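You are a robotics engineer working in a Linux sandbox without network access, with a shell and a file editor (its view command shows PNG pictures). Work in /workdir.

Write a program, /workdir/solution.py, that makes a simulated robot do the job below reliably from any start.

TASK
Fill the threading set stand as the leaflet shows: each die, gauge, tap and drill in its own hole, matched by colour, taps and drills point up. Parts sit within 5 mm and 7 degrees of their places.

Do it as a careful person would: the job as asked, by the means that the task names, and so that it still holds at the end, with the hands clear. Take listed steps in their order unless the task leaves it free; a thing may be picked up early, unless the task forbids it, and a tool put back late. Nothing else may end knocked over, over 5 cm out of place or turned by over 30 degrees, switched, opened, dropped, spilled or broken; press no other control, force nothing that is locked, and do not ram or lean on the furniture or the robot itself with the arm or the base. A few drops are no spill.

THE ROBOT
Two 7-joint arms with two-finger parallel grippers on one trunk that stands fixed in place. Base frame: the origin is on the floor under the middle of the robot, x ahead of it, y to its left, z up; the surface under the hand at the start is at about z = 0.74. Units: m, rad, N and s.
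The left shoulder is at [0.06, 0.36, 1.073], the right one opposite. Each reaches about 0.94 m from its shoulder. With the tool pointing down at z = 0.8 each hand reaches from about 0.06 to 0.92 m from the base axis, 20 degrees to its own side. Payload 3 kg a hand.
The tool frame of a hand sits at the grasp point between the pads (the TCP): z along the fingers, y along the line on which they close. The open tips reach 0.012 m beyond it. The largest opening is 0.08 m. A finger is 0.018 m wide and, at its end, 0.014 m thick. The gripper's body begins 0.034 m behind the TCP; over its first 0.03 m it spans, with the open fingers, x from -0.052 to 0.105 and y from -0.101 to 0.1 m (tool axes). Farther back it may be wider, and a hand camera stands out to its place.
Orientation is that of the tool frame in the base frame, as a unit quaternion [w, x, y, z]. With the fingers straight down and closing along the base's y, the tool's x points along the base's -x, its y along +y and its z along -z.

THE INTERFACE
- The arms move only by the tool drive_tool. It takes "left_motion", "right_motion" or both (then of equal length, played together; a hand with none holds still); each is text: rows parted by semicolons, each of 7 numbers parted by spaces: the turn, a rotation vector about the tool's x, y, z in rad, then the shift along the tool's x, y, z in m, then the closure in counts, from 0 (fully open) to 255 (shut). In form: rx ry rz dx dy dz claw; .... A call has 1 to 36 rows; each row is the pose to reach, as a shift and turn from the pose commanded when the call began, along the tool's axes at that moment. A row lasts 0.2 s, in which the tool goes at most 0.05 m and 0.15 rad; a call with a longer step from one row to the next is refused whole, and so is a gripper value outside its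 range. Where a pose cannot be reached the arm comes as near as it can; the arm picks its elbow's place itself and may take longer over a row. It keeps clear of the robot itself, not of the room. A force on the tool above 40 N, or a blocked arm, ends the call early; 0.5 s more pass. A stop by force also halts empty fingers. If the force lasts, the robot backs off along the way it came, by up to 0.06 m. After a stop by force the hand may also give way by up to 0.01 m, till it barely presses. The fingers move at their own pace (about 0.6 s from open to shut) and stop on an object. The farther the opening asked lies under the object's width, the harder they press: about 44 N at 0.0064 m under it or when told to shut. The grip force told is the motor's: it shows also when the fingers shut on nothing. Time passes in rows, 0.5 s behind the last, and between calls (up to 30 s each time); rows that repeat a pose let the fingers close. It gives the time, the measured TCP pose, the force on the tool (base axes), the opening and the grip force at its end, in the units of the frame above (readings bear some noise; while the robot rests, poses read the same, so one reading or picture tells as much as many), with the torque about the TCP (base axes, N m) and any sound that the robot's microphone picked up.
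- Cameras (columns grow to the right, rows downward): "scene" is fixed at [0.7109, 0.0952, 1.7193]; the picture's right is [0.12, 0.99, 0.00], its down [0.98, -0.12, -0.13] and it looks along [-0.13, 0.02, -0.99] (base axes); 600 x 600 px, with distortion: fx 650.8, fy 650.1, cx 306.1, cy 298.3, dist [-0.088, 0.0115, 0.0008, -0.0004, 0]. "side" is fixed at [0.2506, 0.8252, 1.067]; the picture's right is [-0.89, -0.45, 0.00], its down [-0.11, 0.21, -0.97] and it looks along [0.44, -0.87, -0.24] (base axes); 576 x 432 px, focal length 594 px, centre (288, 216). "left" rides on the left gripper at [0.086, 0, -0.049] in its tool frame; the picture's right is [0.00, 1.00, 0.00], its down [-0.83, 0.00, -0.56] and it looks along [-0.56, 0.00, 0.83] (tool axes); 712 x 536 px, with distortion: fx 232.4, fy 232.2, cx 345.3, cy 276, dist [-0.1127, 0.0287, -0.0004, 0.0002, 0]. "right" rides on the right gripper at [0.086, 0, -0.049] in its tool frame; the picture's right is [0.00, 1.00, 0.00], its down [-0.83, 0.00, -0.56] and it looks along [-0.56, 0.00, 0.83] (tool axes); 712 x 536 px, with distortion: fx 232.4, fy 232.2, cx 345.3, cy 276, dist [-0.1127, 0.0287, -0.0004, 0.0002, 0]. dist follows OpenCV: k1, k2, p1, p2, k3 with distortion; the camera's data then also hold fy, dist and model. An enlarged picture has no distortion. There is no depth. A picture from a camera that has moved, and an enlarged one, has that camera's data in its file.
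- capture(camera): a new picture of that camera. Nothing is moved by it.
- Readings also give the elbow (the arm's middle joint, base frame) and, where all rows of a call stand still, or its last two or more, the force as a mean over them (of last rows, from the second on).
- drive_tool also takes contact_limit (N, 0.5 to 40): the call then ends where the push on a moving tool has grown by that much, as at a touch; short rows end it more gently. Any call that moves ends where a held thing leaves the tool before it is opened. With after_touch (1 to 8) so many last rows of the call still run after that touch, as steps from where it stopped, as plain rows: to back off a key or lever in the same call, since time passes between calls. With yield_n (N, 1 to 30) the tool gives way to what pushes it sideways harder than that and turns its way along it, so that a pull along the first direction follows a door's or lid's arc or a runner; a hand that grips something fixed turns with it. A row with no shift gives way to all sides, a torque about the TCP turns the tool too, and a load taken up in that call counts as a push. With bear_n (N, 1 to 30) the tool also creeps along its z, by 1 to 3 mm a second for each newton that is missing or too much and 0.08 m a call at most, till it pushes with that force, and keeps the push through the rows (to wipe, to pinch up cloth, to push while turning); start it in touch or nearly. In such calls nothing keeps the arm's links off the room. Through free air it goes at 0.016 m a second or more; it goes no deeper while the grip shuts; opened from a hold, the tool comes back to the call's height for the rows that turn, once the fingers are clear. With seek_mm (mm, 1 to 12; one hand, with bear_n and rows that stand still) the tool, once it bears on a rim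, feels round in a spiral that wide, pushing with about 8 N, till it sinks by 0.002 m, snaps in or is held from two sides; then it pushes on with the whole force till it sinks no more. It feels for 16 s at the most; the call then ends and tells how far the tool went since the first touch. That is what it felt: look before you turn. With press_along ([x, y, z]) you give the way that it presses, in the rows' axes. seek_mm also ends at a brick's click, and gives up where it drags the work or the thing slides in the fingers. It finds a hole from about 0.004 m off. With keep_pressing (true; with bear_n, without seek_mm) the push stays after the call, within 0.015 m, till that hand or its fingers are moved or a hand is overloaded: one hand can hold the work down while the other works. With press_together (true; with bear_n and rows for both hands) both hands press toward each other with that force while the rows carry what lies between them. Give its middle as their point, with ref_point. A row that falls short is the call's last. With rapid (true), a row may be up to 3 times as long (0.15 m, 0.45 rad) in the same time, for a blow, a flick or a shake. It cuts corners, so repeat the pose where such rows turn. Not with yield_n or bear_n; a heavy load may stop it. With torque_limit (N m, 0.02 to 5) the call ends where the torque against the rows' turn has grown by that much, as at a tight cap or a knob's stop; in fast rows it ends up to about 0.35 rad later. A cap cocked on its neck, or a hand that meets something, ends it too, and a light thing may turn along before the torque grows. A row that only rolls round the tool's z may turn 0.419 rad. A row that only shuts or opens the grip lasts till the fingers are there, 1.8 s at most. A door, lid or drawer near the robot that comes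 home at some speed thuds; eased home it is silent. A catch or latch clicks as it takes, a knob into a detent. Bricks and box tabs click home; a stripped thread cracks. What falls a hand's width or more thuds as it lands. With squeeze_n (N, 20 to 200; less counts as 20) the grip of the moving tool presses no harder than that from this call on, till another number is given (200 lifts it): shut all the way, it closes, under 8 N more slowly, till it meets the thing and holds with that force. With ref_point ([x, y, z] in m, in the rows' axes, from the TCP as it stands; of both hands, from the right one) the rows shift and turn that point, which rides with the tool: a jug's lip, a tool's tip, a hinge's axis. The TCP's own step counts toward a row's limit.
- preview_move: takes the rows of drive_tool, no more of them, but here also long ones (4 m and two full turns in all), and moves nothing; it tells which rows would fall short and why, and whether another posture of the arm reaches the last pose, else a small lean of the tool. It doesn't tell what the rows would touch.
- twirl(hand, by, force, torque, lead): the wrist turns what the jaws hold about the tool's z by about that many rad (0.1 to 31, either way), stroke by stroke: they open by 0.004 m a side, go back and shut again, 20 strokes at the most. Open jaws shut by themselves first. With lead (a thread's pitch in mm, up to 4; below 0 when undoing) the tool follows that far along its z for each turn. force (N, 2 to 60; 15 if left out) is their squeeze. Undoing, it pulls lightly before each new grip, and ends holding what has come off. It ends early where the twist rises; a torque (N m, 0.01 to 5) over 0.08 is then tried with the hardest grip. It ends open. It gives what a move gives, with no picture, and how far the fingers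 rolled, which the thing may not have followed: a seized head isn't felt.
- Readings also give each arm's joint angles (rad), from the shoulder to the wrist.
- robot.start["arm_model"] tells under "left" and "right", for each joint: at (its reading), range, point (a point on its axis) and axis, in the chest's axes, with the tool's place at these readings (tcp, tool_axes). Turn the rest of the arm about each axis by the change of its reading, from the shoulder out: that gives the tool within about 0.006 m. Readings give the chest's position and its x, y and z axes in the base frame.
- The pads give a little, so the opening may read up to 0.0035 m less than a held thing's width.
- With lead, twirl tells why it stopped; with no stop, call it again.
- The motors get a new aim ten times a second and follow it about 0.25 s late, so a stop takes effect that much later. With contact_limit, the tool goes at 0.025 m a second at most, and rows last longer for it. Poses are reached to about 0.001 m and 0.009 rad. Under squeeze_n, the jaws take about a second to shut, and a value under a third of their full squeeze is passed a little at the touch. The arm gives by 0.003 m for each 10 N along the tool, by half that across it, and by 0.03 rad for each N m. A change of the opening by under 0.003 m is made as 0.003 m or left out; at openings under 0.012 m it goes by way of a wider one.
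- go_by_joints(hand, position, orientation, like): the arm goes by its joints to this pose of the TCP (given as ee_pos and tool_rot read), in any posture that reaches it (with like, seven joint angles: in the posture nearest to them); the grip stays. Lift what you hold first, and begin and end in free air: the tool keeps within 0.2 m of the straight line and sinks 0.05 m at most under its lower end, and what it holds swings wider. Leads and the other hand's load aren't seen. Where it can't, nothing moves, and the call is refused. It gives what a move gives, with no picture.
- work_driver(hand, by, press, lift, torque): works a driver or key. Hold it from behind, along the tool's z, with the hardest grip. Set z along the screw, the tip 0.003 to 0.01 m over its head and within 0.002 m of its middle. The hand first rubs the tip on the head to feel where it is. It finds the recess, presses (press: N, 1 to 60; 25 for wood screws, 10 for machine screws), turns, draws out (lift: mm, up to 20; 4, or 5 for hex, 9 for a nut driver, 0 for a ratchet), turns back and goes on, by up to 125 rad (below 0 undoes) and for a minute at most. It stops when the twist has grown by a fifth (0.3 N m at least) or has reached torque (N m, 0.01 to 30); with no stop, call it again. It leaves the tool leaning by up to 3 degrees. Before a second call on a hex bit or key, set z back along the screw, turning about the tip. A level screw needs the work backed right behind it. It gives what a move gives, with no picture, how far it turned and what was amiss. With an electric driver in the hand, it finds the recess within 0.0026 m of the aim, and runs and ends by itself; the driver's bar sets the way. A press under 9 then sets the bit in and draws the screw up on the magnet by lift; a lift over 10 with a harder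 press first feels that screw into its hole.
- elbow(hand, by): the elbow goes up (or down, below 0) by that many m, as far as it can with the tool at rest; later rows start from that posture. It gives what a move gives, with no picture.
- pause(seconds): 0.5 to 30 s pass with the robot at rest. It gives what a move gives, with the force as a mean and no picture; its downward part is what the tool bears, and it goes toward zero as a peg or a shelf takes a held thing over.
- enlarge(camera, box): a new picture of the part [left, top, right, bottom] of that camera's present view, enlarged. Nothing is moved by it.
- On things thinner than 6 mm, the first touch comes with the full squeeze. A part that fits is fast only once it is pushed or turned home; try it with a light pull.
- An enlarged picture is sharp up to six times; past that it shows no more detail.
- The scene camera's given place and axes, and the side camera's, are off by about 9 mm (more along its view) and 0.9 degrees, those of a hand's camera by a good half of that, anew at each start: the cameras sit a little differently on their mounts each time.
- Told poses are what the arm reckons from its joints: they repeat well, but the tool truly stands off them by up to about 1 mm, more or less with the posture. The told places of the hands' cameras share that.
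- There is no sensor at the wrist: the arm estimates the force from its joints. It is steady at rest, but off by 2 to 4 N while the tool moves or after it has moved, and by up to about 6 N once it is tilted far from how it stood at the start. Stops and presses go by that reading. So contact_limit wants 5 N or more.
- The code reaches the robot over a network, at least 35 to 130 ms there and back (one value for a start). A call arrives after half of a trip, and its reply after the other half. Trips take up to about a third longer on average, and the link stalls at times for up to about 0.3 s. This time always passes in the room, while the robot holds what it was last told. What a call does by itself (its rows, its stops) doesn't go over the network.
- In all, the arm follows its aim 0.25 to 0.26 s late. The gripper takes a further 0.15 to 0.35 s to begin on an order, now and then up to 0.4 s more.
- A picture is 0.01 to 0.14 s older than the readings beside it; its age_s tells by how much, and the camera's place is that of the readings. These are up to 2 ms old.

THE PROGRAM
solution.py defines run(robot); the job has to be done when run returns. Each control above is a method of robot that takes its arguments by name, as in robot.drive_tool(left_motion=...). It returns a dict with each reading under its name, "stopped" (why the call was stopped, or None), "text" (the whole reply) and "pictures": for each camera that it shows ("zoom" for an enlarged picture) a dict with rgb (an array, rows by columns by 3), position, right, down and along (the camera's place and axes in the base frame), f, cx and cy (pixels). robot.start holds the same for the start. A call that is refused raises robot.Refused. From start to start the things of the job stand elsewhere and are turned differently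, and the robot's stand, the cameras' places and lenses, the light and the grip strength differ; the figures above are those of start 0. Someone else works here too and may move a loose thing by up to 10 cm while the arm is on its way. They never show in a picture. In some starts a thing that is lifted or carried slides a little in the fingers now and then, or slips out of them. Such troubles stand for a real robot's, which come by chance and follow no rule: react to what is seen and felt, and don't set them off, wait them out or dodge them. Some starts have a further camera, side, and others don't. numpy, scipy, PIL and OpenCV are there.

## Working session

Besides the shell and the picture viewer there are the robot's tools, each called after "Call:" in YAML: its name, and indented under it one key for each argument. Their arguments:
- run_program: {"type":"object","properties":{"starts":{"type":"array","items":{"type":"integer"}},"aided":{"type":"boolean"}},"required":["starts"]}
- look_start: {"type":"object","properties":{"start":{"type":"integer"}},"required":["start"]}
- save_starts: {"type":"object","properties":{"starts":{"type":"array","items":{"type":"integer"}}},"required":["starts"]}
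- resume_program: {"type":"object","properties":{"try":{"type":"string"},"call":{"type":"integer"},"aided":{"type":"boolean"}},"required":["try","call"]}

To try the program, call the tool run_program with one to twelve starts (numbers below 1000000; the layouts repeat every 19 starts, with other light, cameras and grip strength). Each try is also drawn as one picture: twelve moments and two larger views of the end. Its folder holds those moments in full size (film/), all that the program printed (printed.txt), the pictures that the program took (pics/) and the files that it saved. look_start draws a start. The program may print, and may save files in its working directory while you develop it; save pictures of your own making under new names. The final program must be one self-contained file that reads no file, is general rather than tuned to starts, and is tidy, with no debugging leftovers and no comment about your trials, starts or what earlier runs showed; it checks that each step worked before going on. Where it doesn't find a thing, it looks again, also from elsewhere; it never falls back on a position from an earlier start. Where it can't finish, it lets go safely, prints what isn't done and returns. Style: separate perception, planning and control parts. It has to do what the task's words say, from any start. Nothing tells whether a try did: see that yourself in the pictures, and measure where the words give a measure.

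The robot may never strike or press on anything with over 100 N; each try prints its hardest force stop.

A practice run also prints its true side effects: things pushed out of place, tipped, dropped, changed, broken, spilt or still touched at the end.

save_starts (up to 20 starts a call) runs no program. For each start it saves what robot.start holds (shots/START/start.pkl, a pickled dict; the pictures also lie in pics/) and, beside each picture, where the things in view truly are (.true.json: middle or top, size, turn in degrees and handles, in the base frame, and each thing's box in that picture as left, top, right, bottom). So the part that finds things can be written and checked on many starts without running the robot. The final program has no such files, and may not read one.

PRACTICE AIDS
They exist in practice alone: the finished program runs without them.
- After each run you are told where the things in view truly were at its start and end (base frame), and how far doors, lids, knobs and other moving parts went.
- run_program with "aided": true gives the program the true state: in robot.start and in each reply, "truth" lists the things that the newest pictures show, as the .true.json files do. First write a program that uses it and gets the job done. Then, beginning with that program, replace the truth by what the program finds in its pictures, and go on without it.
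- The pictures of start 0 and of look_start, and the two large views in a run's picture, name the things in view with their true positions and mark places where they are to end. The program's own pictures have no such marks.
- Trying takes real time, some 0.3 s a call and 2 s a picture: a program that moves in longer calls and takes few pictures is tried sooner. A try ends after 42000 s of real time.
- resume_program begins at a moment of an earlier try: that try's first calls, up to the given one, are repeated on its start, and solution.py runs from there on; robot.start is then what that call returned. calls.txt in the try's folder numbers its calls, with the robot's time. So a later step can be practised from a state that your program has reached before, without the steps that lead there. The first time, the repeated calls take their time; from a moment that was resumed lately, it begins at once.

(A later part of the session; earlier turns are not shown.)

View /workdir/v/a.png

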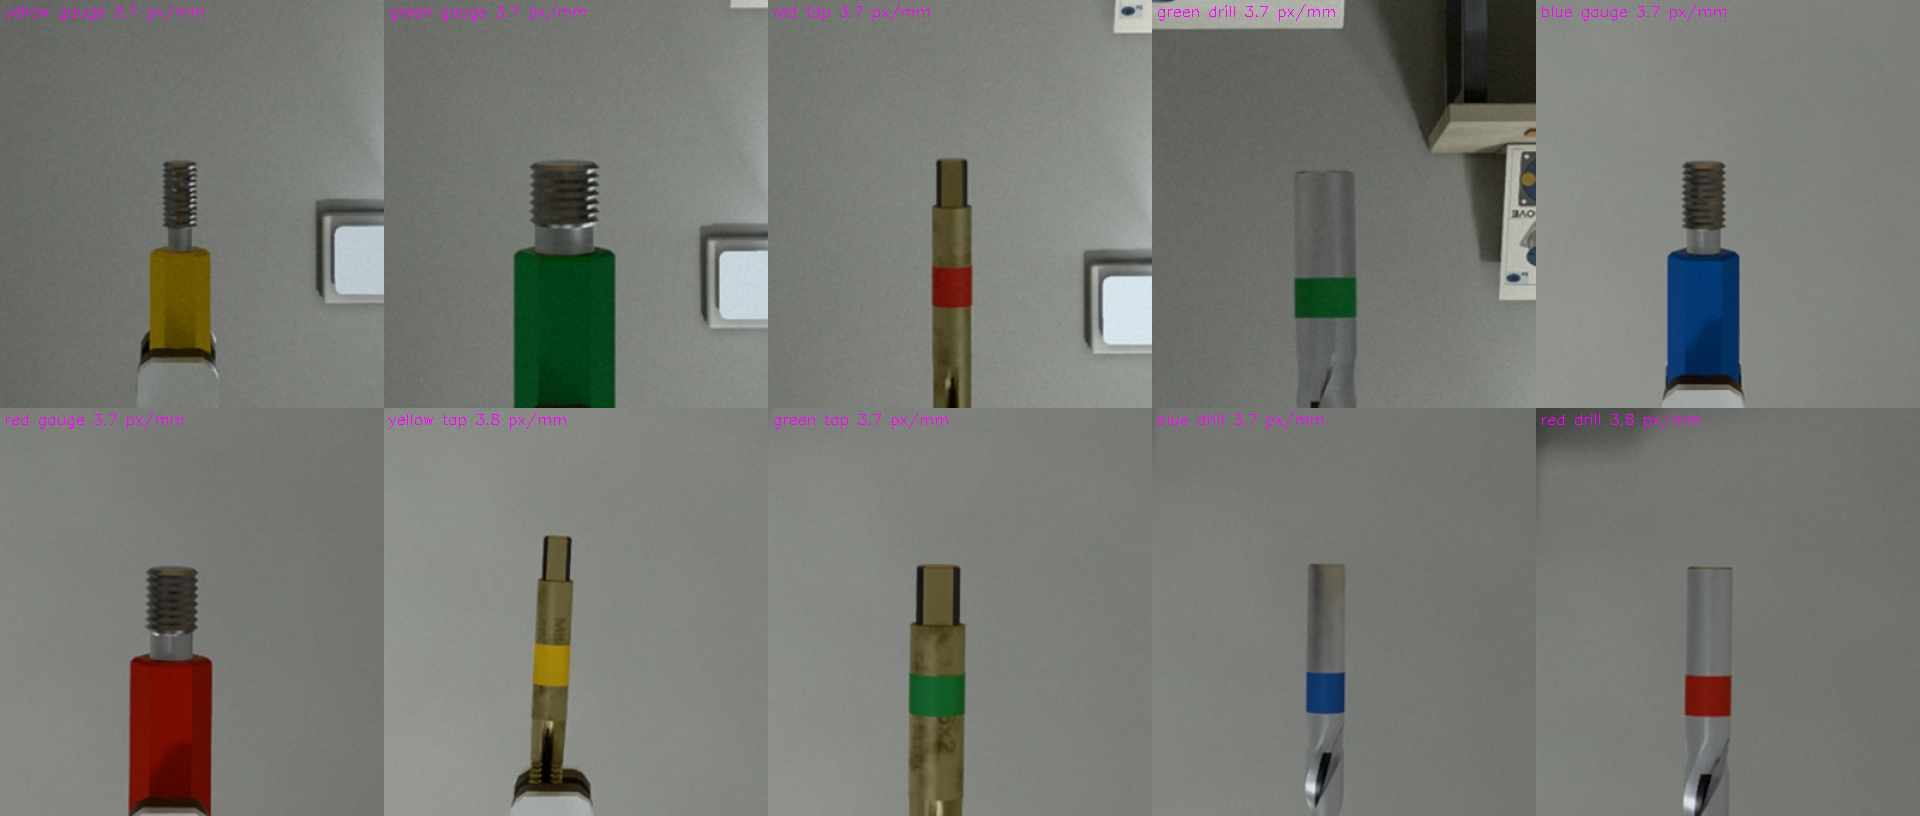

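```bash
cd /workdir; wc src/*.py; cat src/1_model.py src/2_views.py
```

```text
  203  1248  9861 src/1_model.py
  299  1877 14991 src/2_views.py
  282  2014 16299 src/3_parts.py
  342  2273 17555 src/4_plan.py
  151   670  6553 src/5_control.py
  341  1946 17497 src/6_task.py
 1618 10028 82756 total
"""Fill the threading set stand: dies, then gauges, taps and drills, each into the hole of its colour.

The file has five parts: what is known of the things (model), finding them in pictures (perception),
choosing grasps and ways (planning), moving the arms (control) and the job itself (task).
"""
import itertools

import cv2
import numpy as np
from scipy.optimize import least_squares
from scipy.spatial.transform import Rotation

# ======================================================================================================
# Model: poses, and the shapes of the stand and its parts
# ======================================================================================================

MM = 1e-3
UP = np.array([0.0, 0.0, 1.0])
HANDS = ("left", "right")
COLOURS = ("yellow", "blue", "red", "green")
KINDS = ("die", "gauge", "tap", "drill")  # in the leaflet's order

TABLE_Z = 0.74
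RACK_Z = TABLE_Z + 26 * MM
STAND_Z = TABLE_Z + 36 * MM
RING_Z = STAND_Z + 0.6 * MM  # the printed rings, where the stand's frame has its origin
STAND_HALF = np.array([0.12, 0.09])
WOOD_TINT = np.array([0.125, 0.0, -0.29])  # logarithms of red, green and blue over green
LEAFLET_SLOPE = 2.0
LEAFLET_TOP = TABLE_Z + 0.28


def unit(v):
    return v / np.maximum(np.linalg.norm(v, axis=-1, keepdims=True), 1e-12)


def turn(vector):
    return Rotation.from_rotvec(vector).as_matrix()


def about_up(angle):
    return turn(UP * angle)


def wrap(angle, period=2 * np.pi):
    return (angle + period / 2) % period - period / 2


def grid(*axes):
    return np.stack(np.meshgrid(*axes, indexing="ij"), -1).reshape(-1, len(axes))


class Pose:
    """A rigid frame: rotation matrix R and origin p."""

    def __init__(self, R=None, p=(0, 0, 0)):
        self.R = np.eye(3) if R is None else np.array(R, float)
        self.p = np.array(p, float)

    def __call__(self, points):
        return np.asarray(points) @ self.R.T + self.p

    def __matmul__(self, other):
        return Pose(self.R @ other.R, self(other.p))

    def inverse(self):
        return Pose(self.R.T, -self.R.T @ self.p)

    def shifted(self, by):
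        return Pose(self.R, self.p + by)

    def nudged(self, step):
        """This frame shifted by step[:3] and turned about its origin by step[3:], in the outer axes."""
        return Pose(turn(step[3:]) @ self.R, self.p + step[:3])

    def step_to(self, other):
        return np.r_[other.p - self.p, Rotation.from_matrix(other.R @ self.R.T).as_rotvec()]

    @property
    def axis(self):
        return self.R[:, 2]

    @property
    def yaw(self):
        return np.arctan2(self.R[1, 0], self.R[0, 0])


class Part:
    """One part of the set. Its frame has the origin at its foot and z along its axis; a gauge's flats face +-y."""

    LENGTH = dict(die=(9, 11, 14, 18), gauge=(66, 70, 74, 78), tap=(72, 80, 89, 102), drill=(109, 117, 133, 160))
    FOOT = dict(die=(25, 30, 38, 45), gauge=(8, 10, 12, 16), tap=(8, 10, 9, 12.5), drill=(6.8, 8.5, 10.2, 14))
    HEAD = dict(die=(25, 30, 38, 45), gauge=(12, 14, 16, 20), tap=(8, 10, 12, 16), drill=(6.8, 8.5, 10.2, 14))
    ROW = dict(die=-52, gauge=-2, tap=36, drill=73)
    RACK_DEPTH = dict(die=0, gauge=20, tap=22, drill=22)
    HOLE_DEPTH = dict(die=5, gauge=20, tap=22, drill=22)

    def __init__(self, kind, colour):
        size = COLOURS.index(colour)
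        self.kind, self.colour, self.name = kind, colour, f"{colour} {kind}"
        self.length = self.LENGTH[kind][size] * MM
        self.foot_radius = self.FOOT[kind][size] * MM / 2
        self.head_radius = self.HEAD[kind][size] * MM / 2
        self.rack_depth = self.RACK_DEPTH[kind] * MM
        self.hole_depth = self.HOLE_DEPTH[kind] * MM
        self.hole = np.array([-87 + 58 * size, self.ROW[kind], 0]) * MM
        self.ring_radius = self.foot_radius + 3.7 * MM
        self.mesh = Mesh(self.profile())
        painted = self.mesh.centres[self.mesh.finish == PAINT, 2]
        self.paint_height = (painted.min() + painted.max()) / 2

    def radius_at(self, height):
        """The outer radius, a gauge's corners included."""
        wide = self.head_radius * (1.155 if self.kind == "gauge" else 1)
        return np.where(height > (20 * MM if self.kind == "gauge" else 0.6 * self.length), wide, self.foot_radius)

    def spine(self, pose):
        """Points along the axis and the radius at each."""
        heights = np.linspace(0, self.length, int(self.length / (3 * MM)) + 2)
        return pose(heights[:, None] * UP), self.radius_at(heights)

    def profile(self):
        """Rings from the foot up: height and radius in mm, the finish from there on, and whether it is six-sided."""
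        top, foot, head = self.length / MM, self.foot_radius / MM, self.head_radius / MM
        if self.kind == "die":
            bevel, band = DIE[0] + DIE[1] * top, DIE[2] + DIE[3] * top
            return [(0, 0.7 * foot, STEEL), (0, foot - bevel, STEEL), (bevel, foot, PAINT), (band, foot, STEEL),
                    (top - band, foot, PAINT), (top - bevel, foot, STEEL), (top, foot - bevel, STEEL),
                    (top, 0.85 * foot, STEEL), (top, 0.7 * foot, VAGUE), (top, 0, VAGUE)]
        if self.kind == "gauge":
            return [(0, 0, STEEL), (0, foot - GAUGE[0], STEEL), (GAUGE[0], foot - GAUGE[4], STEEL), (15, foot - GAUGE[4], VAGUE), (15, 0.8 * foot, VAGUE),
                    (GAUGE[1], 0.8 * foot, PAINT), (GAUGE[1], head - GAUGE[2], PAINT, True), (GAUGE[1] + GAUGE[2], head + GAUGE[5], PAINT, True),
                    (top - GAUGE[3], head + GAUGE[5], PAINT, True), (top, head - GAUGE[3], PAINT, True), (top, 0, PAINT)]
        B = BAND[self.kind]
        if self.kind == "tap":
            return [(0, 0, VAGUE), (0, foot, VAGUE), (13, foot, BRASS), (B[0], foot + B[2], PAINT), (B[1], foot + B[2], BRASS),
                    (0.66 * top, foot, BRASS), (0.68 * top, 0.93 * head, BRASS), (top, 0.85 * head, BRASS), (top, 0, BRASS)]
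        return [(0, 0, STEEL), (0, foot, STEEL), (B[0], foot + B[2], PAINT), (B[1], foot + B[2], STEEL),
                (top - 0.6 * foot, foot, STEEL), (top, 0, STEEL)]


DIE = [0.5, 0.02, 0.0, 0.29]
GAUGE = [0.7, 21.3, 1.0, 1.0, 0.1, 0.0]
BAND = dict(tap=[24.4, 33.4, 0.0], drill=[24.4, 33.4, 0.0])
PAINT, STEEL, BRASS, VAGUE = range(4)


class Mesh:
    """A turned shape as small faces, with the edges between them."""

    SIDES = 36

    def __init__(self, profile):
        angles = np.arange(self.SIDES) * 2 * np.pi / self.SIDES
        circle = np.c_[np.cos(angles), np.sin(angles), 0 * angles]
        hexagon = circle / np.cos(wrap(angles - np.pi / 6, np.pi / 3))[:, None]
        rings = [((hexagon if six else circle * 1.0025) * radius + UP * z) * MM for z, radius, _, *six in profile]
        corners, finish = [], []
        for low, high, (_, _, kind, *_) in zip(rings, rings[1:], profile):
            pieces = int(np.ceil(max(high[0, 2] - low[0, 2], 1e-9) / ((1.5 if kind == PAINT else 4) * MM)))
            corners += [low + (high - low) * k / pieces for k in range(pieces)]
            finish += [kind] * pieces
        corners = np.array(corners + rings[-1:])
        beside = np.roll(corners, -1, 1)
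        self.heights, self.radii = corners[:, 0, 2], np.linalg.norm(corners[..., :2], axis=2).min(1)
        self.corners = corners.reshape(-1, 3)
        self.centres = ((corners + beside)[:-1] + (corners + beside)[1:]).reshape(-1, 3) / 4
        self.normals = unit(np.cross(beside[1:] - corners[:-1], corners[1:] - beside[:-1])).reshape(-1, 3)
        self.finish = np.repeat(finish, self.SIDES)
        face = np.arange(len(self.centres)).reshape(-1, self.SIDES)
        self.edge_faces = np.r_[np.c_[face[:-1].ravel(), face[1:].ravel()],
                                np.c_[np.roll(face, 1, 1).ravel(), face.ravel()]]
        starts = np.r_[corners[1:-1].reshape(-1, 3), corners[:-1].reshape(-1, 3)]
        ends = np.r_[beside[1:-1].reshape(-1, 3), corners[1:].reshape(-1, 3)]
        self.edge_points, self.edge_tangents = (starts + ends) / 2, unit(ends - starts)

    def hidden(self, points, eye):
        """Which points the shape itself hides from the eye."""
        along = points[:, None] + unit(eye - points)[:, None] * np.arange(2, 40, 2)[:, None] * MM
        radius = np.interp(along[..., 2], self.heights, self.radii, left=0, right=0)
        return np.any(np.linalg.norm(along[..., :2], axis=2) < radius - 0.4 * MM, 1)

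    def seen_from(self, eye):
        """Faces in sight (centres, finishes), and the outline (points, tangents, way out, finish within)."""
        facing = np.sum(self.normals * unit(eye - self.centres), 1)
        a, b = self.edge_faces.T
        first = np.where((facing[a] > 0) != (facing[b] > 0), facing[a] > 0, self.finish[a] == PAINT)
        inner, outer = np.where(first, a, b), np.where(first, b, a)
        rim = (facing[inner] > 0) & (facing[outer] <= 0) & (self.finish[inner] != VAGUE)
        border = (np.minimum(facing[a], facing[b]) > 0) & (self.finish[inner] == PAINT) & (self.finish[outer] != PAINT)
        crease = ((np.minimum(facing[a], facing[b]) > 0.15) & (self.finish[a] == PAINT) & (self.finish[b] == PAINT)
                  & (np.sum(self.normals[a] * self.normals[b], 1) < 0.85))
        outward = np.where(rim[:, None], self.normals[a] + self.normals[b], self.edge_points - self.centres[inner])
        within = np.where(crease, VAGUE, self.finish[inner])
        edges = np.flatnonzero(rim | border | crease)
        edges = edges[~self.hidden(self.edge_points[edges], eye)]
        faces = np.flatnonzero((facing > 0.25) & (self.finish != VAGUE))[::5]
        faces = faces[~self.hidden(self.centres[faces], eye)]
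        return ((self.centres[faces], self.finish[faces]),
                (self.edge_points[edges], self.edge_tangents[edges], unit(outward[edges]), within[edges]))


PARTS = [Part(kind, colour) for kind in KINDS for colour in COLOURS]


# ======================================================================================================
# Perception: pictures
# ======================================================================================================

class View:
    """One picture with its camera's geometry and its colour maps."""

    def __init__(self, picture, mount_error=None, cast=(0, 0, 0)):
        self.picture, self.rgb, self.cast = picture, picture["rgb"], np.array(cast, np.float32)
        self.size = np.array(self.rgb.shape[1::-1])
        self.focal = np.array([picture["f"], picture.get("fy", picture["f"])], float)
        self.centre = np.array([picture["cx"], picture["cy"]]) - 0.5
        self.dist = np.array(picture.get("dist", np.zeros(5)), float)
        axes = np.column_stack([picture["right"], picture["down"], picture["along"]])
        self.told = Pose(Rotation.from_matrix(axes).as_matrix(), picture["position"])
        self.pose = self.told @ (mount_error or Pose())
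        self._maps = {}

    def project(self, points, pose=None):
        """Pixels of points; those behind the camera or far outside its view land off the picture."""
        pose = pose or self.pose
        local = (np.asarray(points) - pose.p) @ pose.R
        depth = np.maximum(local[..., 2], 1e-4)
        x, y = local[..., 0] / depth, local[..., 1] / depth
        if self.dist.any():
            k1, k2, p1, p2, _ = self.dist
            r2 = np.minimum(x * x + y * y, 6.0)
            gain = 1 + r2 * (k1 + k2 * r2)
            x, y = (x * gain + 2 * p1 * x * y + p2 * (r2 + 2 * x * x),
                    y * gain + 2 * p2 * x * y + p1 * (r2 + 2 * y * y))
        return np.stack([x, y], -1) * self.focal + self.centre

    def rays(self, pixels):
        matrix = np.array([[self.focal[0], 0, self.centre[0]], [0, self.focal[1], self.centre[1]], [0, 0, 1]])
        flat = cv2.undistortPoints(np.array(pixels, float).reshape(-1, 1, 2), matrix, self.dist)[:, 0]
        return unit(np.c_[flat, np.ones(len(flat))]) @ self.pose.R.T

    def on_level(self, pixels, z):
        rays = self.rays(pixels)
        return self.pose.p + rays * (z - self.pose.p[2]) / rays[:, 2:]

    def inside(self, pixels, border=2):
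        return np.all((pixels >= border) & (pixels <= self.size - 1 - border), -1)

    def pixels_per_metre(self, point):
        return self.focal[0] / max((point - self.pose.p) @ self.pose.axis, 0.01)

    def map(self, name):
        """In thousandths: 'log' is the picture's logarithm; a colour's name gives how strongly each pixel has it."""
        if name not in self._maps:
            if name == "log":
                result = np.log(cv2.GaussianBlur(self.rgb.astype(np.float32), (0, 0), 0.7) + 14) - self.cast
            else:
                result = colour_strength(self.map("log") * np.float32(1e-3), name)
            self._maps[name] = np.int16(result * 1000)
        return self._maps[name]

    def sample(self, name, pixels):
        """A map's values at any array of pixels; zero off the picture."""
        flat = np.clip(pixels, -9, 9999).reshape(-1, 2)
        count, width = len(flat), 1024
        padded = np.zeros(((count // width + 1) * width, 2), np.float32)
        padded[:count] = flat
        image = self.map(name)
        values = cv2.remap(image, padded.reshape(-1, width, 2), None, cv2.INTER_LINEAR) * np.float32(1e-3)
        return values.reshape((-1,) + image.shape[2:])[:count].reshape(pixels.shape[:-1] + image.shape[2:])


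def ramp(value, zero, one):
    return np.clip((value - zero) / (one - zero), 0, 1)


def colour_strength(log, colour):
    """Zero on wood. For the four colours near one on the stand's printed rings and more on the parts' paint."""
    r, g, b = log[..., 0], log[..., 1], log[..., 2]
    if colour == "steel":
        return ramp(g - b, 0.29, 0.19) * ramp(g - b, -0.3, -0.2) * ramp(np.abs(r - g - 0.05), 0.2, 0.13)
    if colour == "brass":
        return ramp(g - b, 0.32, 0.44) * ramp(g - b, 1.3, 1.0) * ramp(np.abs(r - g - 0.16), 0.22, 0.14)
    if colour == "red":
        strength = (r - np.maximum(g, b) - 0.3) / 0.45
    elif colour == "green":
        strength = (g - np.maximum(r, b) + 0.05) / 0.45
    elif colour == "blue":
        strength = (b - np.maximum(r, g) + 0.03) / 0.45
    else:
        strength = (g - b - 0.38 - 3 * np.maximum(np.abs(r - g - 0.2) - 0.25, 0)) / 0.5
    return np.maximum(strength, 0)


def colour_cast(view, stand):
    """The camera's colour cast, from how the stand's bare wood looks in one of its views."""
    pixels = view.project(stand(grid(np.arange(-0.1, 0.1, 0.004), np.arange(-0.08, 0.08, 0.004), [0])))
    log = view.sample("log", pixels[view.inside(pixels)]) + view.cast
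    return np.median(log - log[:, 1:2], 0) - WOOD_TINT


def peak(profiles, offsets):
    """Place (between the samples) and height of each row's highest point."""
    rows = np.arange(len(profiles))
    best = np.clip(profiles.argmax(1), 1, profiles.shape[1] - 2)
    before, top, after = profiles[rows, best - 1], profiles[rows, best], profiles[rows, best + 1]
    fraction = np.clip(0.5 * (before - after) / np.minimum(before - 2 * top + after, -1e-9), -1, 1)
    interior = top >= np.maximum(before, after)
    return offsets[best] + fraction * (offsets[1] - offsets[0]), top * interior


def across(view, pose, outline):
    """Pixels of an outline's points, its outward normals in the picture, and how many pixels a mm outward makes."""
    points, tangents, outward = outline[:3]
    pixels = view.project(pose(points))
    normals = unit(view.project(pose(points + tangents * 1e-5)) - pixels)[:, ::-1] * [-1, 1]
    per_mm = np.sum((view.project(pose(points + outward * 0.1 * MM)) - pixels) * normals, 1) * 10
    return pixels, normals * np.where(per_mm < 0, -1, 1)[:, None], np.abs(per_mm)


def contrast_across(view, colour, pixels, side):
    """How much of a colour ends at these pixels going outward or, with no colour, how much anything changes."""
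    inner, outer = (view.sample(colour or "log", pixels + sign * side) for sign in (-1, 1))
    if colour:
        return np.minimum(inner, 2.5) - np.minimum(outer, 2.5)
    change = inner - outer
    brightness = change.mean(-1)
    return np.hypot(brightness, 2 * np.linalg.norm(change - brightness[..., None], axis=-1))


class Edges:
    """The edges in one view that lie nearest, within reach, to an outline at a given pose."""

    def __init__(self, view, pose, outline, colour, reach, contrast):
        pixels, normals, per_mm = across(view, pose, outline)
        offsets = np.linspace(-1, 1, 25)
        span = np.maximum(per_mm * reach / MM, 2.5)
        line = pixels[:, None] + (span[:, None] * offsets)[..., None] * normals[:, None]
        side = normals[:, None] * np.maximum(np.clip(0.5 * per_mm, 0.8, 1.5), span / 16)[:, None, None]
        offset, height = peak(contrast_across(view, colour, line, side) * (1 - 0.4 * offsets ** 2), offsets)
        good = (height > contrast) & (per_mm > 0.7) & view.inside(line[:, [0, -1]]).all(1)
        self.view, self.points, self.normals = view, outline[0][good], normals[good]
        self.pixels = (pixels + (offset * span)[:, None] * normals)[good]

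    def residuals(self, pose):
        """Distances in pixels from the found edges to the outline."""
        return np.sum((self.view.project(pose(self.points)) - self.pixels) * self.normals, 1)


def robust_solve(residuals, start, sigma, rounds=4):
    """Gauss-Newton with outliers weighed down and a prior of zero +- sigma; gives the solution and its covariance."""
    x, sigma = np.array(start, float), np.asarray(sigma, float)
    for _ in range(rounds):
        r = residuals(x)
        slopes = np.column_stack([(residuals(x + step) - r) / 1e-6 for step in np.eye(len(x)) * 1e-6])
        weighted = slopes.T / (1 + (r / 2) ** 2)
        information = weighted @ slopes + np.diag(sigma ** -2)
        x = x - np.linalg.solve(information, weighted @ r + x / sigma ** 2)
    return x, np.linalg.inv(information)


# ======================================================================================================
# Perception: the stand
# ======================================================================================================

def search_stand(view, centre, half, yaws, cell=1.5 * MM):
    """Rough pose of the stand's top, by matching its sixteen rings against the view laid flat, and a 0..1 score."""
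    margin = 0.14
    xs, ys = (np.arange(c - h - margin, c + h + margin, cell) for c, h in zip(centre, half))
    pixels = view.project(grid(xs, ys, [RING_Z])).reshape(len(xs), len(ys), 2)
    painted = {colour: np.minimum(view.sample(colour, pixels), 0.6) / 0.6 for colour in COLOURS}
    distance = np.hypot(*np.mgrid[-24:25, -24:25]) * cell
    responses = []
    for part in PARTS:
        ring = np.abs(distance - part.ring_radius + 1.3 * MM) < 1.1 * MM
        around = np.abs(distance - part.ring_radius - 3 * MM) < 1.1 * MM
        kernel = (ring / ring.sum() - around / around.sum()).astype(np.float32)
        response = cv2.filter2D(painted[part.colour], -1, kernel)
        responses.append(cv2.GaussianBlur(cv2.dilate(np.maximum(response, 0), np.ones((3, 3))), (0, 0), 1))
    edge = int(margin / cell)
    rows, columns = len(xs) - 2 * edge, len(ys) - 2 * edge
    best = (-1.0, None)
    for yaw in yaws:
        total = np.zeros((rows, columns), np.float32)
        for part, response in zip(PARTS, responses):
            i, j = np.round((about_up(yaw) @ part.hole)[:2] / cell).astype(int) + edge
            total += response[i:i + rows, j:j + columns]
        i, j = np.unravel_index(total.argmax(), total.shape)
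        if total[i, j] / len(PARTS) > best[0]:
            best = (total[i, j] / len(PARTS), Pose(about_up(yaw), [xs[i + edge], ys[j + edge], RING_Z]))
    return best[1], best[0]


def ring_edges(view, stand, reach):
    """The outer edges of the sixteen rings, one Edges each."""
    found = []
    for part in PARTS:
        angles = np.linspace(0, 2 * np.pi, 48 if part.kind == "die" else 24, endpoint=False)
        outward = np.c_[np.cos(angles), np.sin(angles), 0 * angles]
        outline = (part.hole + part.ring_radius * outward, np.cross(UP, outward), outward)
        found.append(Edges(view, stand, outline, part.colour, reach, contrast=0.2))
    return found


def fit_stand(views, guess, shift=5 * MM, lean=0.02):
    """The stand's pose as views from one place show it, and how many rings agree with it."""
    sigma = [10 * MM, 10 * MM, shift, lean, lean, 0.05]
    step, rings = np.zeros(6), []
    for reach, noise in ((3 * MM, 3.0), (2 * MM, 1.5), (1.2 * MM, 0.7), (0.8 * MM, 0.4)):
        rings = [ring for view in views for ring in ring_edges(view, guess.nudged(step), reach)]
        step, _ = robust_solve(
            lambda x: np.concatenate([ring.residuals(guess.nudged(x)) for ring in rings]) / noise, step, sigma)
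    stand = guess.nudged(step)
    matched = np.array([np.sum(np.abs(ring.residuals(stand)) < 1) >= 9 for ring in rings])
    return stand, int(matched.reshape(len(views), -1).any(0).sum())


def calibrate_mount(sightings, guess):
    """A hand camera's offset from its told place, from (told camera pose, stand pose in the camera) pairs."""
    def stand_at(x):
        return guess.nudged(np.r_[x[6:8], 0, 0, 0, x[8]])

    def residuals(x):
        error, stand = Pose().nudged(x[:6]), stand_at(x)
        return np.concatenate([stand.step_to(told @ error @ seen) / ([0.5 * MM] * 3 + [0.002] * 3)
                               for told, seen in sightings])

    sigma = [6 * MM] * 3 + [0.01] * 3 + [0.05, 0.05, 0.1]
    x = least_squares(lambda x: np.r_[residuals(x), x / sigma], np.zeros(9), x_scale=sigma, loss="soft_l1").x
    return Pose().nudged(x[:6]), stand_at(x), np.abs(residuals(x)).max()


def level(stand):
    """A pose of the stand with its tilt and height put right."""
    return Pose(about_up(stand.yaw), [stand.p[0], stand.p[1], RING_Z])


# ======================================================================================================
# Perception: the surroundings
# ======================================================================================================

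CELL = 2 * MM
MAP_X, MAP_Y = np.arange(0.1, 1.2, CELL), np.arange(-0.8, 0.8, CELL)
MAP_POINTS = grid(MAP_X, MAP_Y, [TABLE_Z]).reshape(len(MAP_X), len(MAP_Y), 3)


def cell_of(points):
    i = np.clip(np.rint((points[..., 0] - MAP_X[0]) / CELL).astype(int), 0, len(MAP_X) - 1)
    j = np.clip(np.rint((points[..., 1] - MAP_Y[0]) / CELL).astype(int), 0, len(MAP_Y) - 1)
    return i, j


def disc(radius):
    size = 2 * int(round(radius / CELL)) + 1
    return cv2.getStructuringElement(cv2.MORPH_ELLIPSE, (size, size))


def find_leaflet(view, stand):
    """Frame on the line behind the stand where the white leaflet meets the table; its x points away."""
    ahead, skew = grid(np.arange(0.08, 0.5, CELL), np.radians(np.arange(-15, 16))).T[:, :, None]
    along = np.linspace(-0.15, 0.15, 40)

    def whiteness(offset):
        x = stand.p[0] + ahead + offset - np.tan(skew) * along
        points = np.stack(np.broadcast_arrays(x, stand.p[1] + along, TABLE_Z), -1)
        return view.sample("log", view.project(points))[..., 2]

    score = np.clip(whiteness(3 * MM) - np.maximum(whiteness(-3 * MM), whiteness(-12 * MM)), -0.3, 0.3).mean(1)
    nearest = ahead[score >= 0.75 * score.max(), 0].min()
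    best = np.argmax(score * (ahead[:, 0] < nearest + 15 * MM))
    return Pose(about_up(skew[best, 0]), [stand.p[0] + ahead[best, 0], stand.p[1], TABLE_Z])


def map_clutter(view, stand):
    """Where the view shows something other than bare table or the stand; things as small as the parts are left out."""
    log = view.sample("log", view.project(MAP_POINTS))
    tint = log - log[..., 1:2] - WOOD_TINT
    wood = (np.abs(tint[..., 0]) < 0.06) & (np.abs(tint[..., 2] + 0.02) < 0.15) & (log[..., 1] > 0)
    other = cv2.medianBlur((~wood & ~covered_by_stand(stand, 20 * MM)).astype(np.uint8), 9)
    return cv2.morphologyEx(other, cv2.MORPH_OPEN, disc(24 * MM)) > 0


def map_racks(slots):
    """Where the racks are, from the places of the parts that stand in them."""
    mask = np.zeros(MAP_POINTS.shape[:2], np.uint8)
    if not len(slots):
        return mask > 0
    cells = np.column_stack(cell_of(np.array(slots))[::-1])
    for cell in cells:
        cv2.circle(mask, (int(cell[0]), int(cell[1])), int(45 * MM / CELL), 1, -1)
    count, labels = cv2.connectedComponents(mask)
    mask[:] = 0
    for label in range(1, count):
        middle, size, angle = cv2.minAreaRect(cells[labels[cells[:, 1], cells[:, 0]] == label].astype(np.float32))
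        size = np.array(size) + np.where(np.array(size) * CELL > 0.1, 68, 54) * MM / CELL
        cv2.fillConvexPoly(mask, np.int32(np.rint(cv2.boxPoints((middle, tuple(size), angle)))), 1)
    return mask > 0


def covered_by_stand(stand, margin=0.0):
    return (np.abs(stand.inverse()(MAP_POINTS)[..., :2]) < STAND_HALF + margin).all(-1)
```

```bash
cd /workdir; cat src/3_parts.py
```

```text
# ======================================================================================================
# Perception: the parts
# ======================================================================================================

def in_sight(view, part, pose, floor):
    """The part's faces and outline as the view's camera sees them, without what lies under the floor."""
    faces, outline = part.mesh.seen_from(pose.inverse()(view.pose.p))
    return [tuple(column[pose(group[0])[:, 2] > floor] for column in group) for group in (faces, outline)]


def likeness(view, part, pose, floor, shifts, slack=0.7 * MM):
    """How well (0..1) the view agrees with the part at this pose under each shift; NaN where it does not show."""
    (centres, finish), outline = in_sight(view, part, pose, floor)
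    middle = pose([0, 0, part.paint_height])
    scale = view.pixels_per_metre(middle)
    if scale < 0.8 / MM or not len(centres):
        return np.full(len(shifts), np.nan)
    moved = (view.project(middle + shifts) - view.project(middle))[:, None]
    spots = view.project(pose(centres)) + moved
    pixels, normals, _ = across(view, pose, outline)
    pixels, side = pixels + moved, normals * max(slack * scale, 1.3)
    painted, lined, bare = finish == PAINT, outline[3] == PAINT, np.isin(outline[3], (STEEL, BRASS))
    metal = "brass" if part.kind == "tap" else "steel"

    def share(where, value):
        inside = view.inside(where)
        return (np.clip(value, 0, 1) * inside).sum(1), inside.sum(1)

    fill, rim, shine, flank = (
        share(spots[:, painted], view.sample(part.colour, spots[:, painted]) / 1.2),
        share(pixels[:, lined], contrast_across(view, part.colour, pixels[:, lined], side[lined]) / 0.9),
        share(spots[:, ~painted], view.sample(metal, spots[:, ~painted]) / 0.8),
        share(pixels[:, bare], contrast_across(view, None, pixels[:, bare], side[bare]) / 0.35))
    paint = sum(total / (count + 1) for total, count in (fill, rim)) / 2
    body = sum(weight * (total + 4 * paint) / (count + 4) for weight, (total, count) in ((0.65, shine), (0.35, flank)))
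    weight = 0.15 if part.kind == "gauge" else 0.5
    shows = view.inside(view.project(middle + shifts), border=5)
    return np.where(shows, paint ** (1 - weight) * body ** weight, np.nan)


def best_shift(views, part, pose, floor, shifts, slack=0.7 * MM):
    """The shifted pose that the views agree with best, and how well. Half of the views may be blocked."""
    scores = -np.sort(-np.array([likeness(view, part, pose, floor, shifts, slack) for view in views]), 0)
    count = np.maximum(np.ceil(np.sum(~np.isnan(scores), 0) / 2), min(len(views), 2))
    mean = np.sum(np.nan_to_num(scores) * (np.arange(len(views))[:, None] < count), 0) / count
    return pose.shifted(shifts[mean.argmax()]), mean.max()


def part_edges(view, part, pose, floor, reach):
    """Edges of the paint, and the less sure ones of bare metal."""
    outline = in_sight(view, part, pose, floor)[1]
    painted = outline[3] == PAINT
    return (Edges(view, pose, [column[painted] for column in outline], part.colour, reach, 0.3),
            Edges(view, pose, [column[~painted] for column in outline], None, reach, 0.08))


def fit_part(views, part, prior, sigma, floor=0.0, pivot=0.0, start=None, reaches=(2, 1.2, 0.7, 0.4), blur=0.0):
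    """The pose that fits the edges. sigma is the prior's spread along and about the part's own axes at the pivot."""
    frame = prior @ Pose(p=UP * pivot)

    def pose_at(x):
        return frame @ Pose().nudged(x) @ Pose(p=-UP * pivot)

    step = np.zeros(6) if start is None else Pose().step_to(frame.inverse() @ start @ Pose(p=UP * pivot))
    for reach in reaches:
        groups = []
        for view in views:
            noise = np.hypot(0.6, np.hypot(reach * MM / 4, blur) * view.pixels_per_metre(prior.p))
            paint, metal = part_edges(view, part, pose_at(step), floor, reach * MM)
            groups += [(paint, noise), (metal, 3 * noise)]
        step, _ = robust_solve(
            lambda x: np.concatenate([edges.residuals(pose_at(x)) / noise for edges, noise in groups]), step, sigma, 3)
    return pose_at(step)


class Sighting:
    """Where a part is: its pose, the level under which it is hidden in a hole, and how well the pictures agree."""

    def __init__(self, pose, floor, score=1.0):
        self.pose, self.floor, self.score = pose, floor, score

    @property
    def upright(self):
        return self.pose.axis[2] > 0.9


def square(half, step):
    steps = np.arange(-half, half + step / 2, step)
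    return grid(steps, steps, [0])


def refine(views, part, guess, sigma, half=2 * MM, blur=0.0):
    """A sighting near a guessed one: the best shift (and a gauge's best spin), then the fit to the edges."""
    spins = np.radians([0, 15, 30, 45] if part.kind == "gauge" else [0])
    pose = guess.pose
    if half > 3 * MM:
        pose, _ = best_shift(views, part, pose, guess.floor, square(half, 1.5 * MM), 1.5 * MM)
    pose, _ = max((best_shift(views, part, pose @ Pose(about_up(spin)), guess.floor, square(1.5 * MM, 0.5 * MM))
                   for spin in spins), key=lambda found: found[1])
    sigma = list(sigma) + [0.3 if part.kind == "gauge" else 1e-4]
    pose = fit_part(views, part, pose, sigma, guess.floor, part.paint_height, reaches=(1.5, 1, 0.6, 0.4), blur=blur)
    return Sighting(pose, guess.floor, best_shift(views, part, pose, guess.floor, np.zeros((1, 3)))[1])


class Search:
    """Looks for parts in a set of views, within a rectangle of the table."""

    STEP = 1.5 * MM
    SURE, ENOUGH = 0.62, 0.45

    def __init__(self, views, low, high, stand, leaflet, found=(), refuted=()):
        self.views, self.stand, self.leaflet, self.found, self.refuted = views, stand, leaflet, dict(found), refuted
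        self.xs, self.ys = (np.arange(a, b, self.STEP) for a, b in zip(low, high))
        self._flat = {}

    def flat(self, name, z):
        """The mean of a colour map over the views, laid flat at height z."""
        z = round(z / (2 * MM)) * 2 * MM
        if (name, z) not in self._flat:
            size = (len(self.ys), len(self.xs))
            total, count = np.zeros(size[::-1], np.float32), np.zeros(size[::-1], np.float32)
            for view in self.views:
                if view.dist.any():
                    continue
                origin = np.array([self.xs[0], self.ys[0], z]) - view.pose.p
                lens = np.array([[view.focal[0], 0, view.centre[0]], [0, view.focal[1], view.centre[1]], [0, 0, 1]])
                matrix = lens @ view.pose.R.T @ np.column_stack([[0, self.STEP, 0], [self.STEP, 0, 0], origin])
                laid = cv2.warpPerspective(view.map(name), matrix, size, flags=cv2.INTER_LINEAR | cv2.WARP_INVERSE_MAP,
                                           borderValue=-3e4) * np.float32(1e-3)
                depth = (matrix[2, 0] * np.arange(size[0]) + matrix[2, 2])[None] + matrix[2, 1] * np.arange(size[1])[:, None]
                shows = (laid >= 0) & (depth > 0) & (depth < view.focal[0] * MM)
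                total += np.minimum(laid, 2) * shows
                count += shows
            self._flat[name, z] = total / np.maximum(count, 2)
        return self._flat[name, z]

    def spots(self, response, least, count):
        """Places (x, y) of a response's highest peaks."""
        response = cv2.GaussianBlur(response, (0, 0), 1)
        i, j = np.nonzero((response >= cv2.dilate(response, np.ones((15, 15)))) & (response > least))
        order = np.argsort(-response[i, j])[:count]
        return np.c_[self.xs[i[order]], self.ys[j[order]]]

    def paint_spots(self, colour, heights, count):
        paint = np.min([self.flat(colour, z) for z in heights], 0)
        return self.spots(cv2.morphologyEx(paint, cv2.MORPH_TOPHAT, np.ones((21, 21))), 0.35, count)

    def upright_guesses(self, part, floor, sunk):
        foot = floor - sunk
        if part.kind == "die":
            distance = np.hypot(*np.mgrid[-24:25, -24:25]) * self.STEP / part.foot_radius
            face, around = np.abs(distance - 0.82) < 0.13, np.abs(distance - 1.25) < 0.17
            kernel = (face / face.sum() - around / around.sum()).astype(np.float32)
            spots = self.spots(cv2.filter2D(self.flat("steel", foot + part.length), -1, kernel), 0.2, 5)
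        else:
            offsets = (-16 * MM, 0, 16 * MM) if part.kind == "gauge" else (0,)
            spots = self.paint_spots(part.colour, [foot + part.paint_height + offset for offset in offsets], 8)
        return [Sighting(Pose(p=[x, y, foot]), floor) for x, y in spots]

    def showing(self, point):
        """The few views that show a point most sharply."""
        views = [view for view in self.views if view.inside(view.project(point), border=8)]
        return sorted(views, key=lambda view: -view.pixels_per_metre(point))[:7]

    def best_of(self, part, guesses, sigma):
        rough = []
        for guess in guesses:
            views = self.showing(guess.pose([0, 0, part.paint_height]))
            if len(views) >= 2 and self.free(part, guess):
                shifts = square(3 * MM, 1.5 * MM) if guess.floor else grid(*[np.arange(-4, 4.1, 2) * MM] * 3)
                pose, score = best_shift(views, part, guess.pose, guess.floor, shifts, 1.2 * MM)
                rough.append((score, views, Sighting(pose, guess.floor)))
        rough.sort(key=lambda found: -found[0])
        found = [refine(views, part, guess, sigma, blur=0.3 * MM) for score, views, guess in rough[:3] if score > 0.3]
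        return max(found, key=lambda sighting: sighting.score, default=Sighting(None, None, 0.0))

    def standing(self, part):
        supports = [(RACK_Z, part.rack_depth)] + [(TABLE_Z, 0)] * (part.kind in ("die", "gauge"))
        return [guess for floor, sunk in supports for guess in self.upright_guesses(part, floor, sunk)]

    def fallen(self, part):
        """Guesses for a part that lies or leans anywhere."""
        levels = TABLE_Z + np.arange(4, 64, 4) * MM
        paint = np.array([cv2.GaussianBlur(self.flat(part.colour, z), (0, 0), 1.5) for z in levels])
        seeds = []
        for x, y in self.spots(cv2.morphologyEx(paint.max(0), cv2.MORPH_TOPHAT, np.ones((21, 21))), 0.35, 40):
            column = paint[:, np.abs(self.xs - x).argmin(), np.abs(self.ys - y).argmin()]
            high = column > 0.95 * column.max()
            seeds.append(np.array([x, y, levels[high].mean()]))
        seeds = [seed for seed in seeds if self.unexplained(seed)][:8]
        if part.kind != "die":
            return [guess for seed in seeds for guess in self.directions(part, seed)]
        flat = [guess for floor in (TABLE_Z, TABLE_Z + 14 * MM, RACK_Z, STAND_Z, STAND_Z + 6 * MM)
                for guess in self.upright_guesses(part, floor, 0)]
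        on_edge = [lying_pose(np.array([np.cos(a), np.sin(a), 0]), seed, part.paint_height)
                   for seed in seeds[:3] for a in np.radians(np.arange(0, 180, 15))]
        return [Sighting(pose, 0.0) for pose in [guess.pose for guess in flat] + on_edge]

    def directions(self, part, seed):
        """The best ways that a slender part can run through a spot of its paint."""
        yaw, pitch = grid(np.radians(np.arange(0, 360, 3)), np.radians(np.arange(-45, 80, 5))).T
        axes = np.c_[np.cos(yaw) * np.cos(pitch), np.sin(yaw) * np.cos(pitch), np.sin(pitch)]
        views = self.showing(seed)[:5]
        heights = np.linspace(2 * MM, part.length - 2 * MM, 16)
        painted = heights > 21 * MM if part.kind == "gauge" else np.abs(heights - part.paint_height) < 5 * MM
        metal = "brass" if part.kind == "tap" else "steel"
        found = []
        for at in part.paint_height + np.arange(-20, 21, 5) * MM if part.kind == "gauge" else [part.paint_height]:
            points = seed + axes[:, None] * (heights - at)[:, None]
            points = points[possible := points[..., 2].min(1) > TABLE_Z - 2 * MM]
            score = np.zeros(len(points))
            for view in views:
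                side = unit(np.cross(axes[possible][:, None], points - view.pose.p)) * (part.head_radius + 3 * MM)
                for name, which in ((part.colour, painted), (metal, ~painted)):
                    on, left, right = (np.minimum(view.sample(name, view.project((points + k * side)[:, which])), 1)
                                       for k in (0, -1, 1))
                    score += (on - 0.35 * (left + right)).sum(1)
            for _ in range(2 * bool(len(points))):
                axis = axes[possible][score.argmax()]
                found.append((score.max(), axis, at))
                score[axes[possible] @ axis > 0.9] = -np.inf
        found.sort(key=lambda entry: -entry[0])
        return [Sighting(lying_pose(axis, seed, at), 0.0) for _, axis, at in found[:3]]

    def unexplained(self, point):
        """Is this neither on a part already found, nor on a ring of the stand, nor on the leaflet?"""
        local = self.stand.inverse()(point)
        on_ring = any(abs(np.linalg.norm((local - part.hole)[:2]) - part.ring_radius + MM) < 3 * MM
                      for part in PARTS) and abs(local[2]) < 2.5 * MM
        on_part = any(np.min(np.linalg.norm(points - point, axis=1) - radii) < 2 * MM
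                      for points, radii in (part.spine(seen.pose) for part, seen in self.found.items()))
        return not on_ring and not on_part and self.leaflet.inverse()(point)[0] < 5 * MM

    def find(self, expected, anywhere):
        """Sightings of the parts in expected, which maps each to a list of places to try first."""
        firm, loose = [2 * MM, 2 * MM, 0.2 * MM, 0.002, 0.002], [4 * MM] * 3 + [0.15, 0.15]
        stages = [(lambda part: expected[part], firm, self.SURE),
                  (lambda part: expected[part] + self.standing(part), firm, self.SURE),
                  (lambda part: expected[part] + self.standing(part) + (self.fallen(part) if anywhere else []),
                   loose if anywhere else firm, self.ENOUGH)]
        for guesses, sigma, least in stages:
            sightings = {part: self.best_of(part, guesses(part), sigma) for part in expected if part not in self.found}
            for part, seen in sorted(sightings.items(), key=lambda entry: -entry[1].score):
                if seen.score >= least and self.free(part, seen):
                    self.found[part] = seen
        return self.found

    def free(self, part, sighting):
        """Is this place neither taken by another part nor one where a close look has shown that the part is not?"""
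        middle = sighting.pose([0, 0, part.paint_height])
        if any(other is part and np.linalg.norm(point - middle) < 12 * MM for other, point in self.refuted):
            return False
        return all(np.min(np.linalg.norm(other.spine(seen.pose)[0] - middle, axis=1)) > 6 * MM
                   and (other.colour != part.colour or np.linalg.norm(seen.pose([0, 0, other.paint_height]) - middle) > 12 * MM)
                   for other, seen in self.found.items())


def lying_pose(axis, point, height):
    """The frame of a part with this axis and a level y, whose point at that height over its foot is given."""
    y = unit(np.cross(UP, axis))
    return Pose(np.column_stack([np.cross(y, axis), y, axis]), point - axis * height)


def between_pads(pose, tool):
    """A part's pose once the pads have drawn it into their middle plane; its y is then the tool's."""
    y = tool.R[:, 1]
    axis = unit(pose.axis - y * (pose.axis @ y))
    height = pose.inverse()(tool.p)[2]
    grip = pose(UP * height)
    return Pose(np.column_stack([np.cross(y, axis), y, axis]), grip - y * ((grip - tool.p) @ y) - axis * height)


def fit_held(views, part, prior, tool, floor=0.0, slide=3 * MM):
    """A held part's pose and score. Within the pads' middle plane it may have slid or swung."""
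    grip = prior.inverse()(tool.p)[2]
    shifts = grid(np.arange(-1, 1.1, 1) * MM, [0], np.arange(-5, 2.1, 0.33) * slide) @ prior.R.T
    start, _ = best_shift(views[:1], part, prior, floor, shifts, 1.0 * MM)
    sigma = [0.7 * MM, 0.7 * MM, slide, 0.01, 0.005 + 5 * slide, 0.05 if part.kind == "gauge" else 1e-4]
    pose = fit_part(views, part, prior, sigma, floor, grip, start, blur=0.05 * MM)
    return pose, best_shift(views, part, pose, floor, np.zeros((1, 3)))[1]
```

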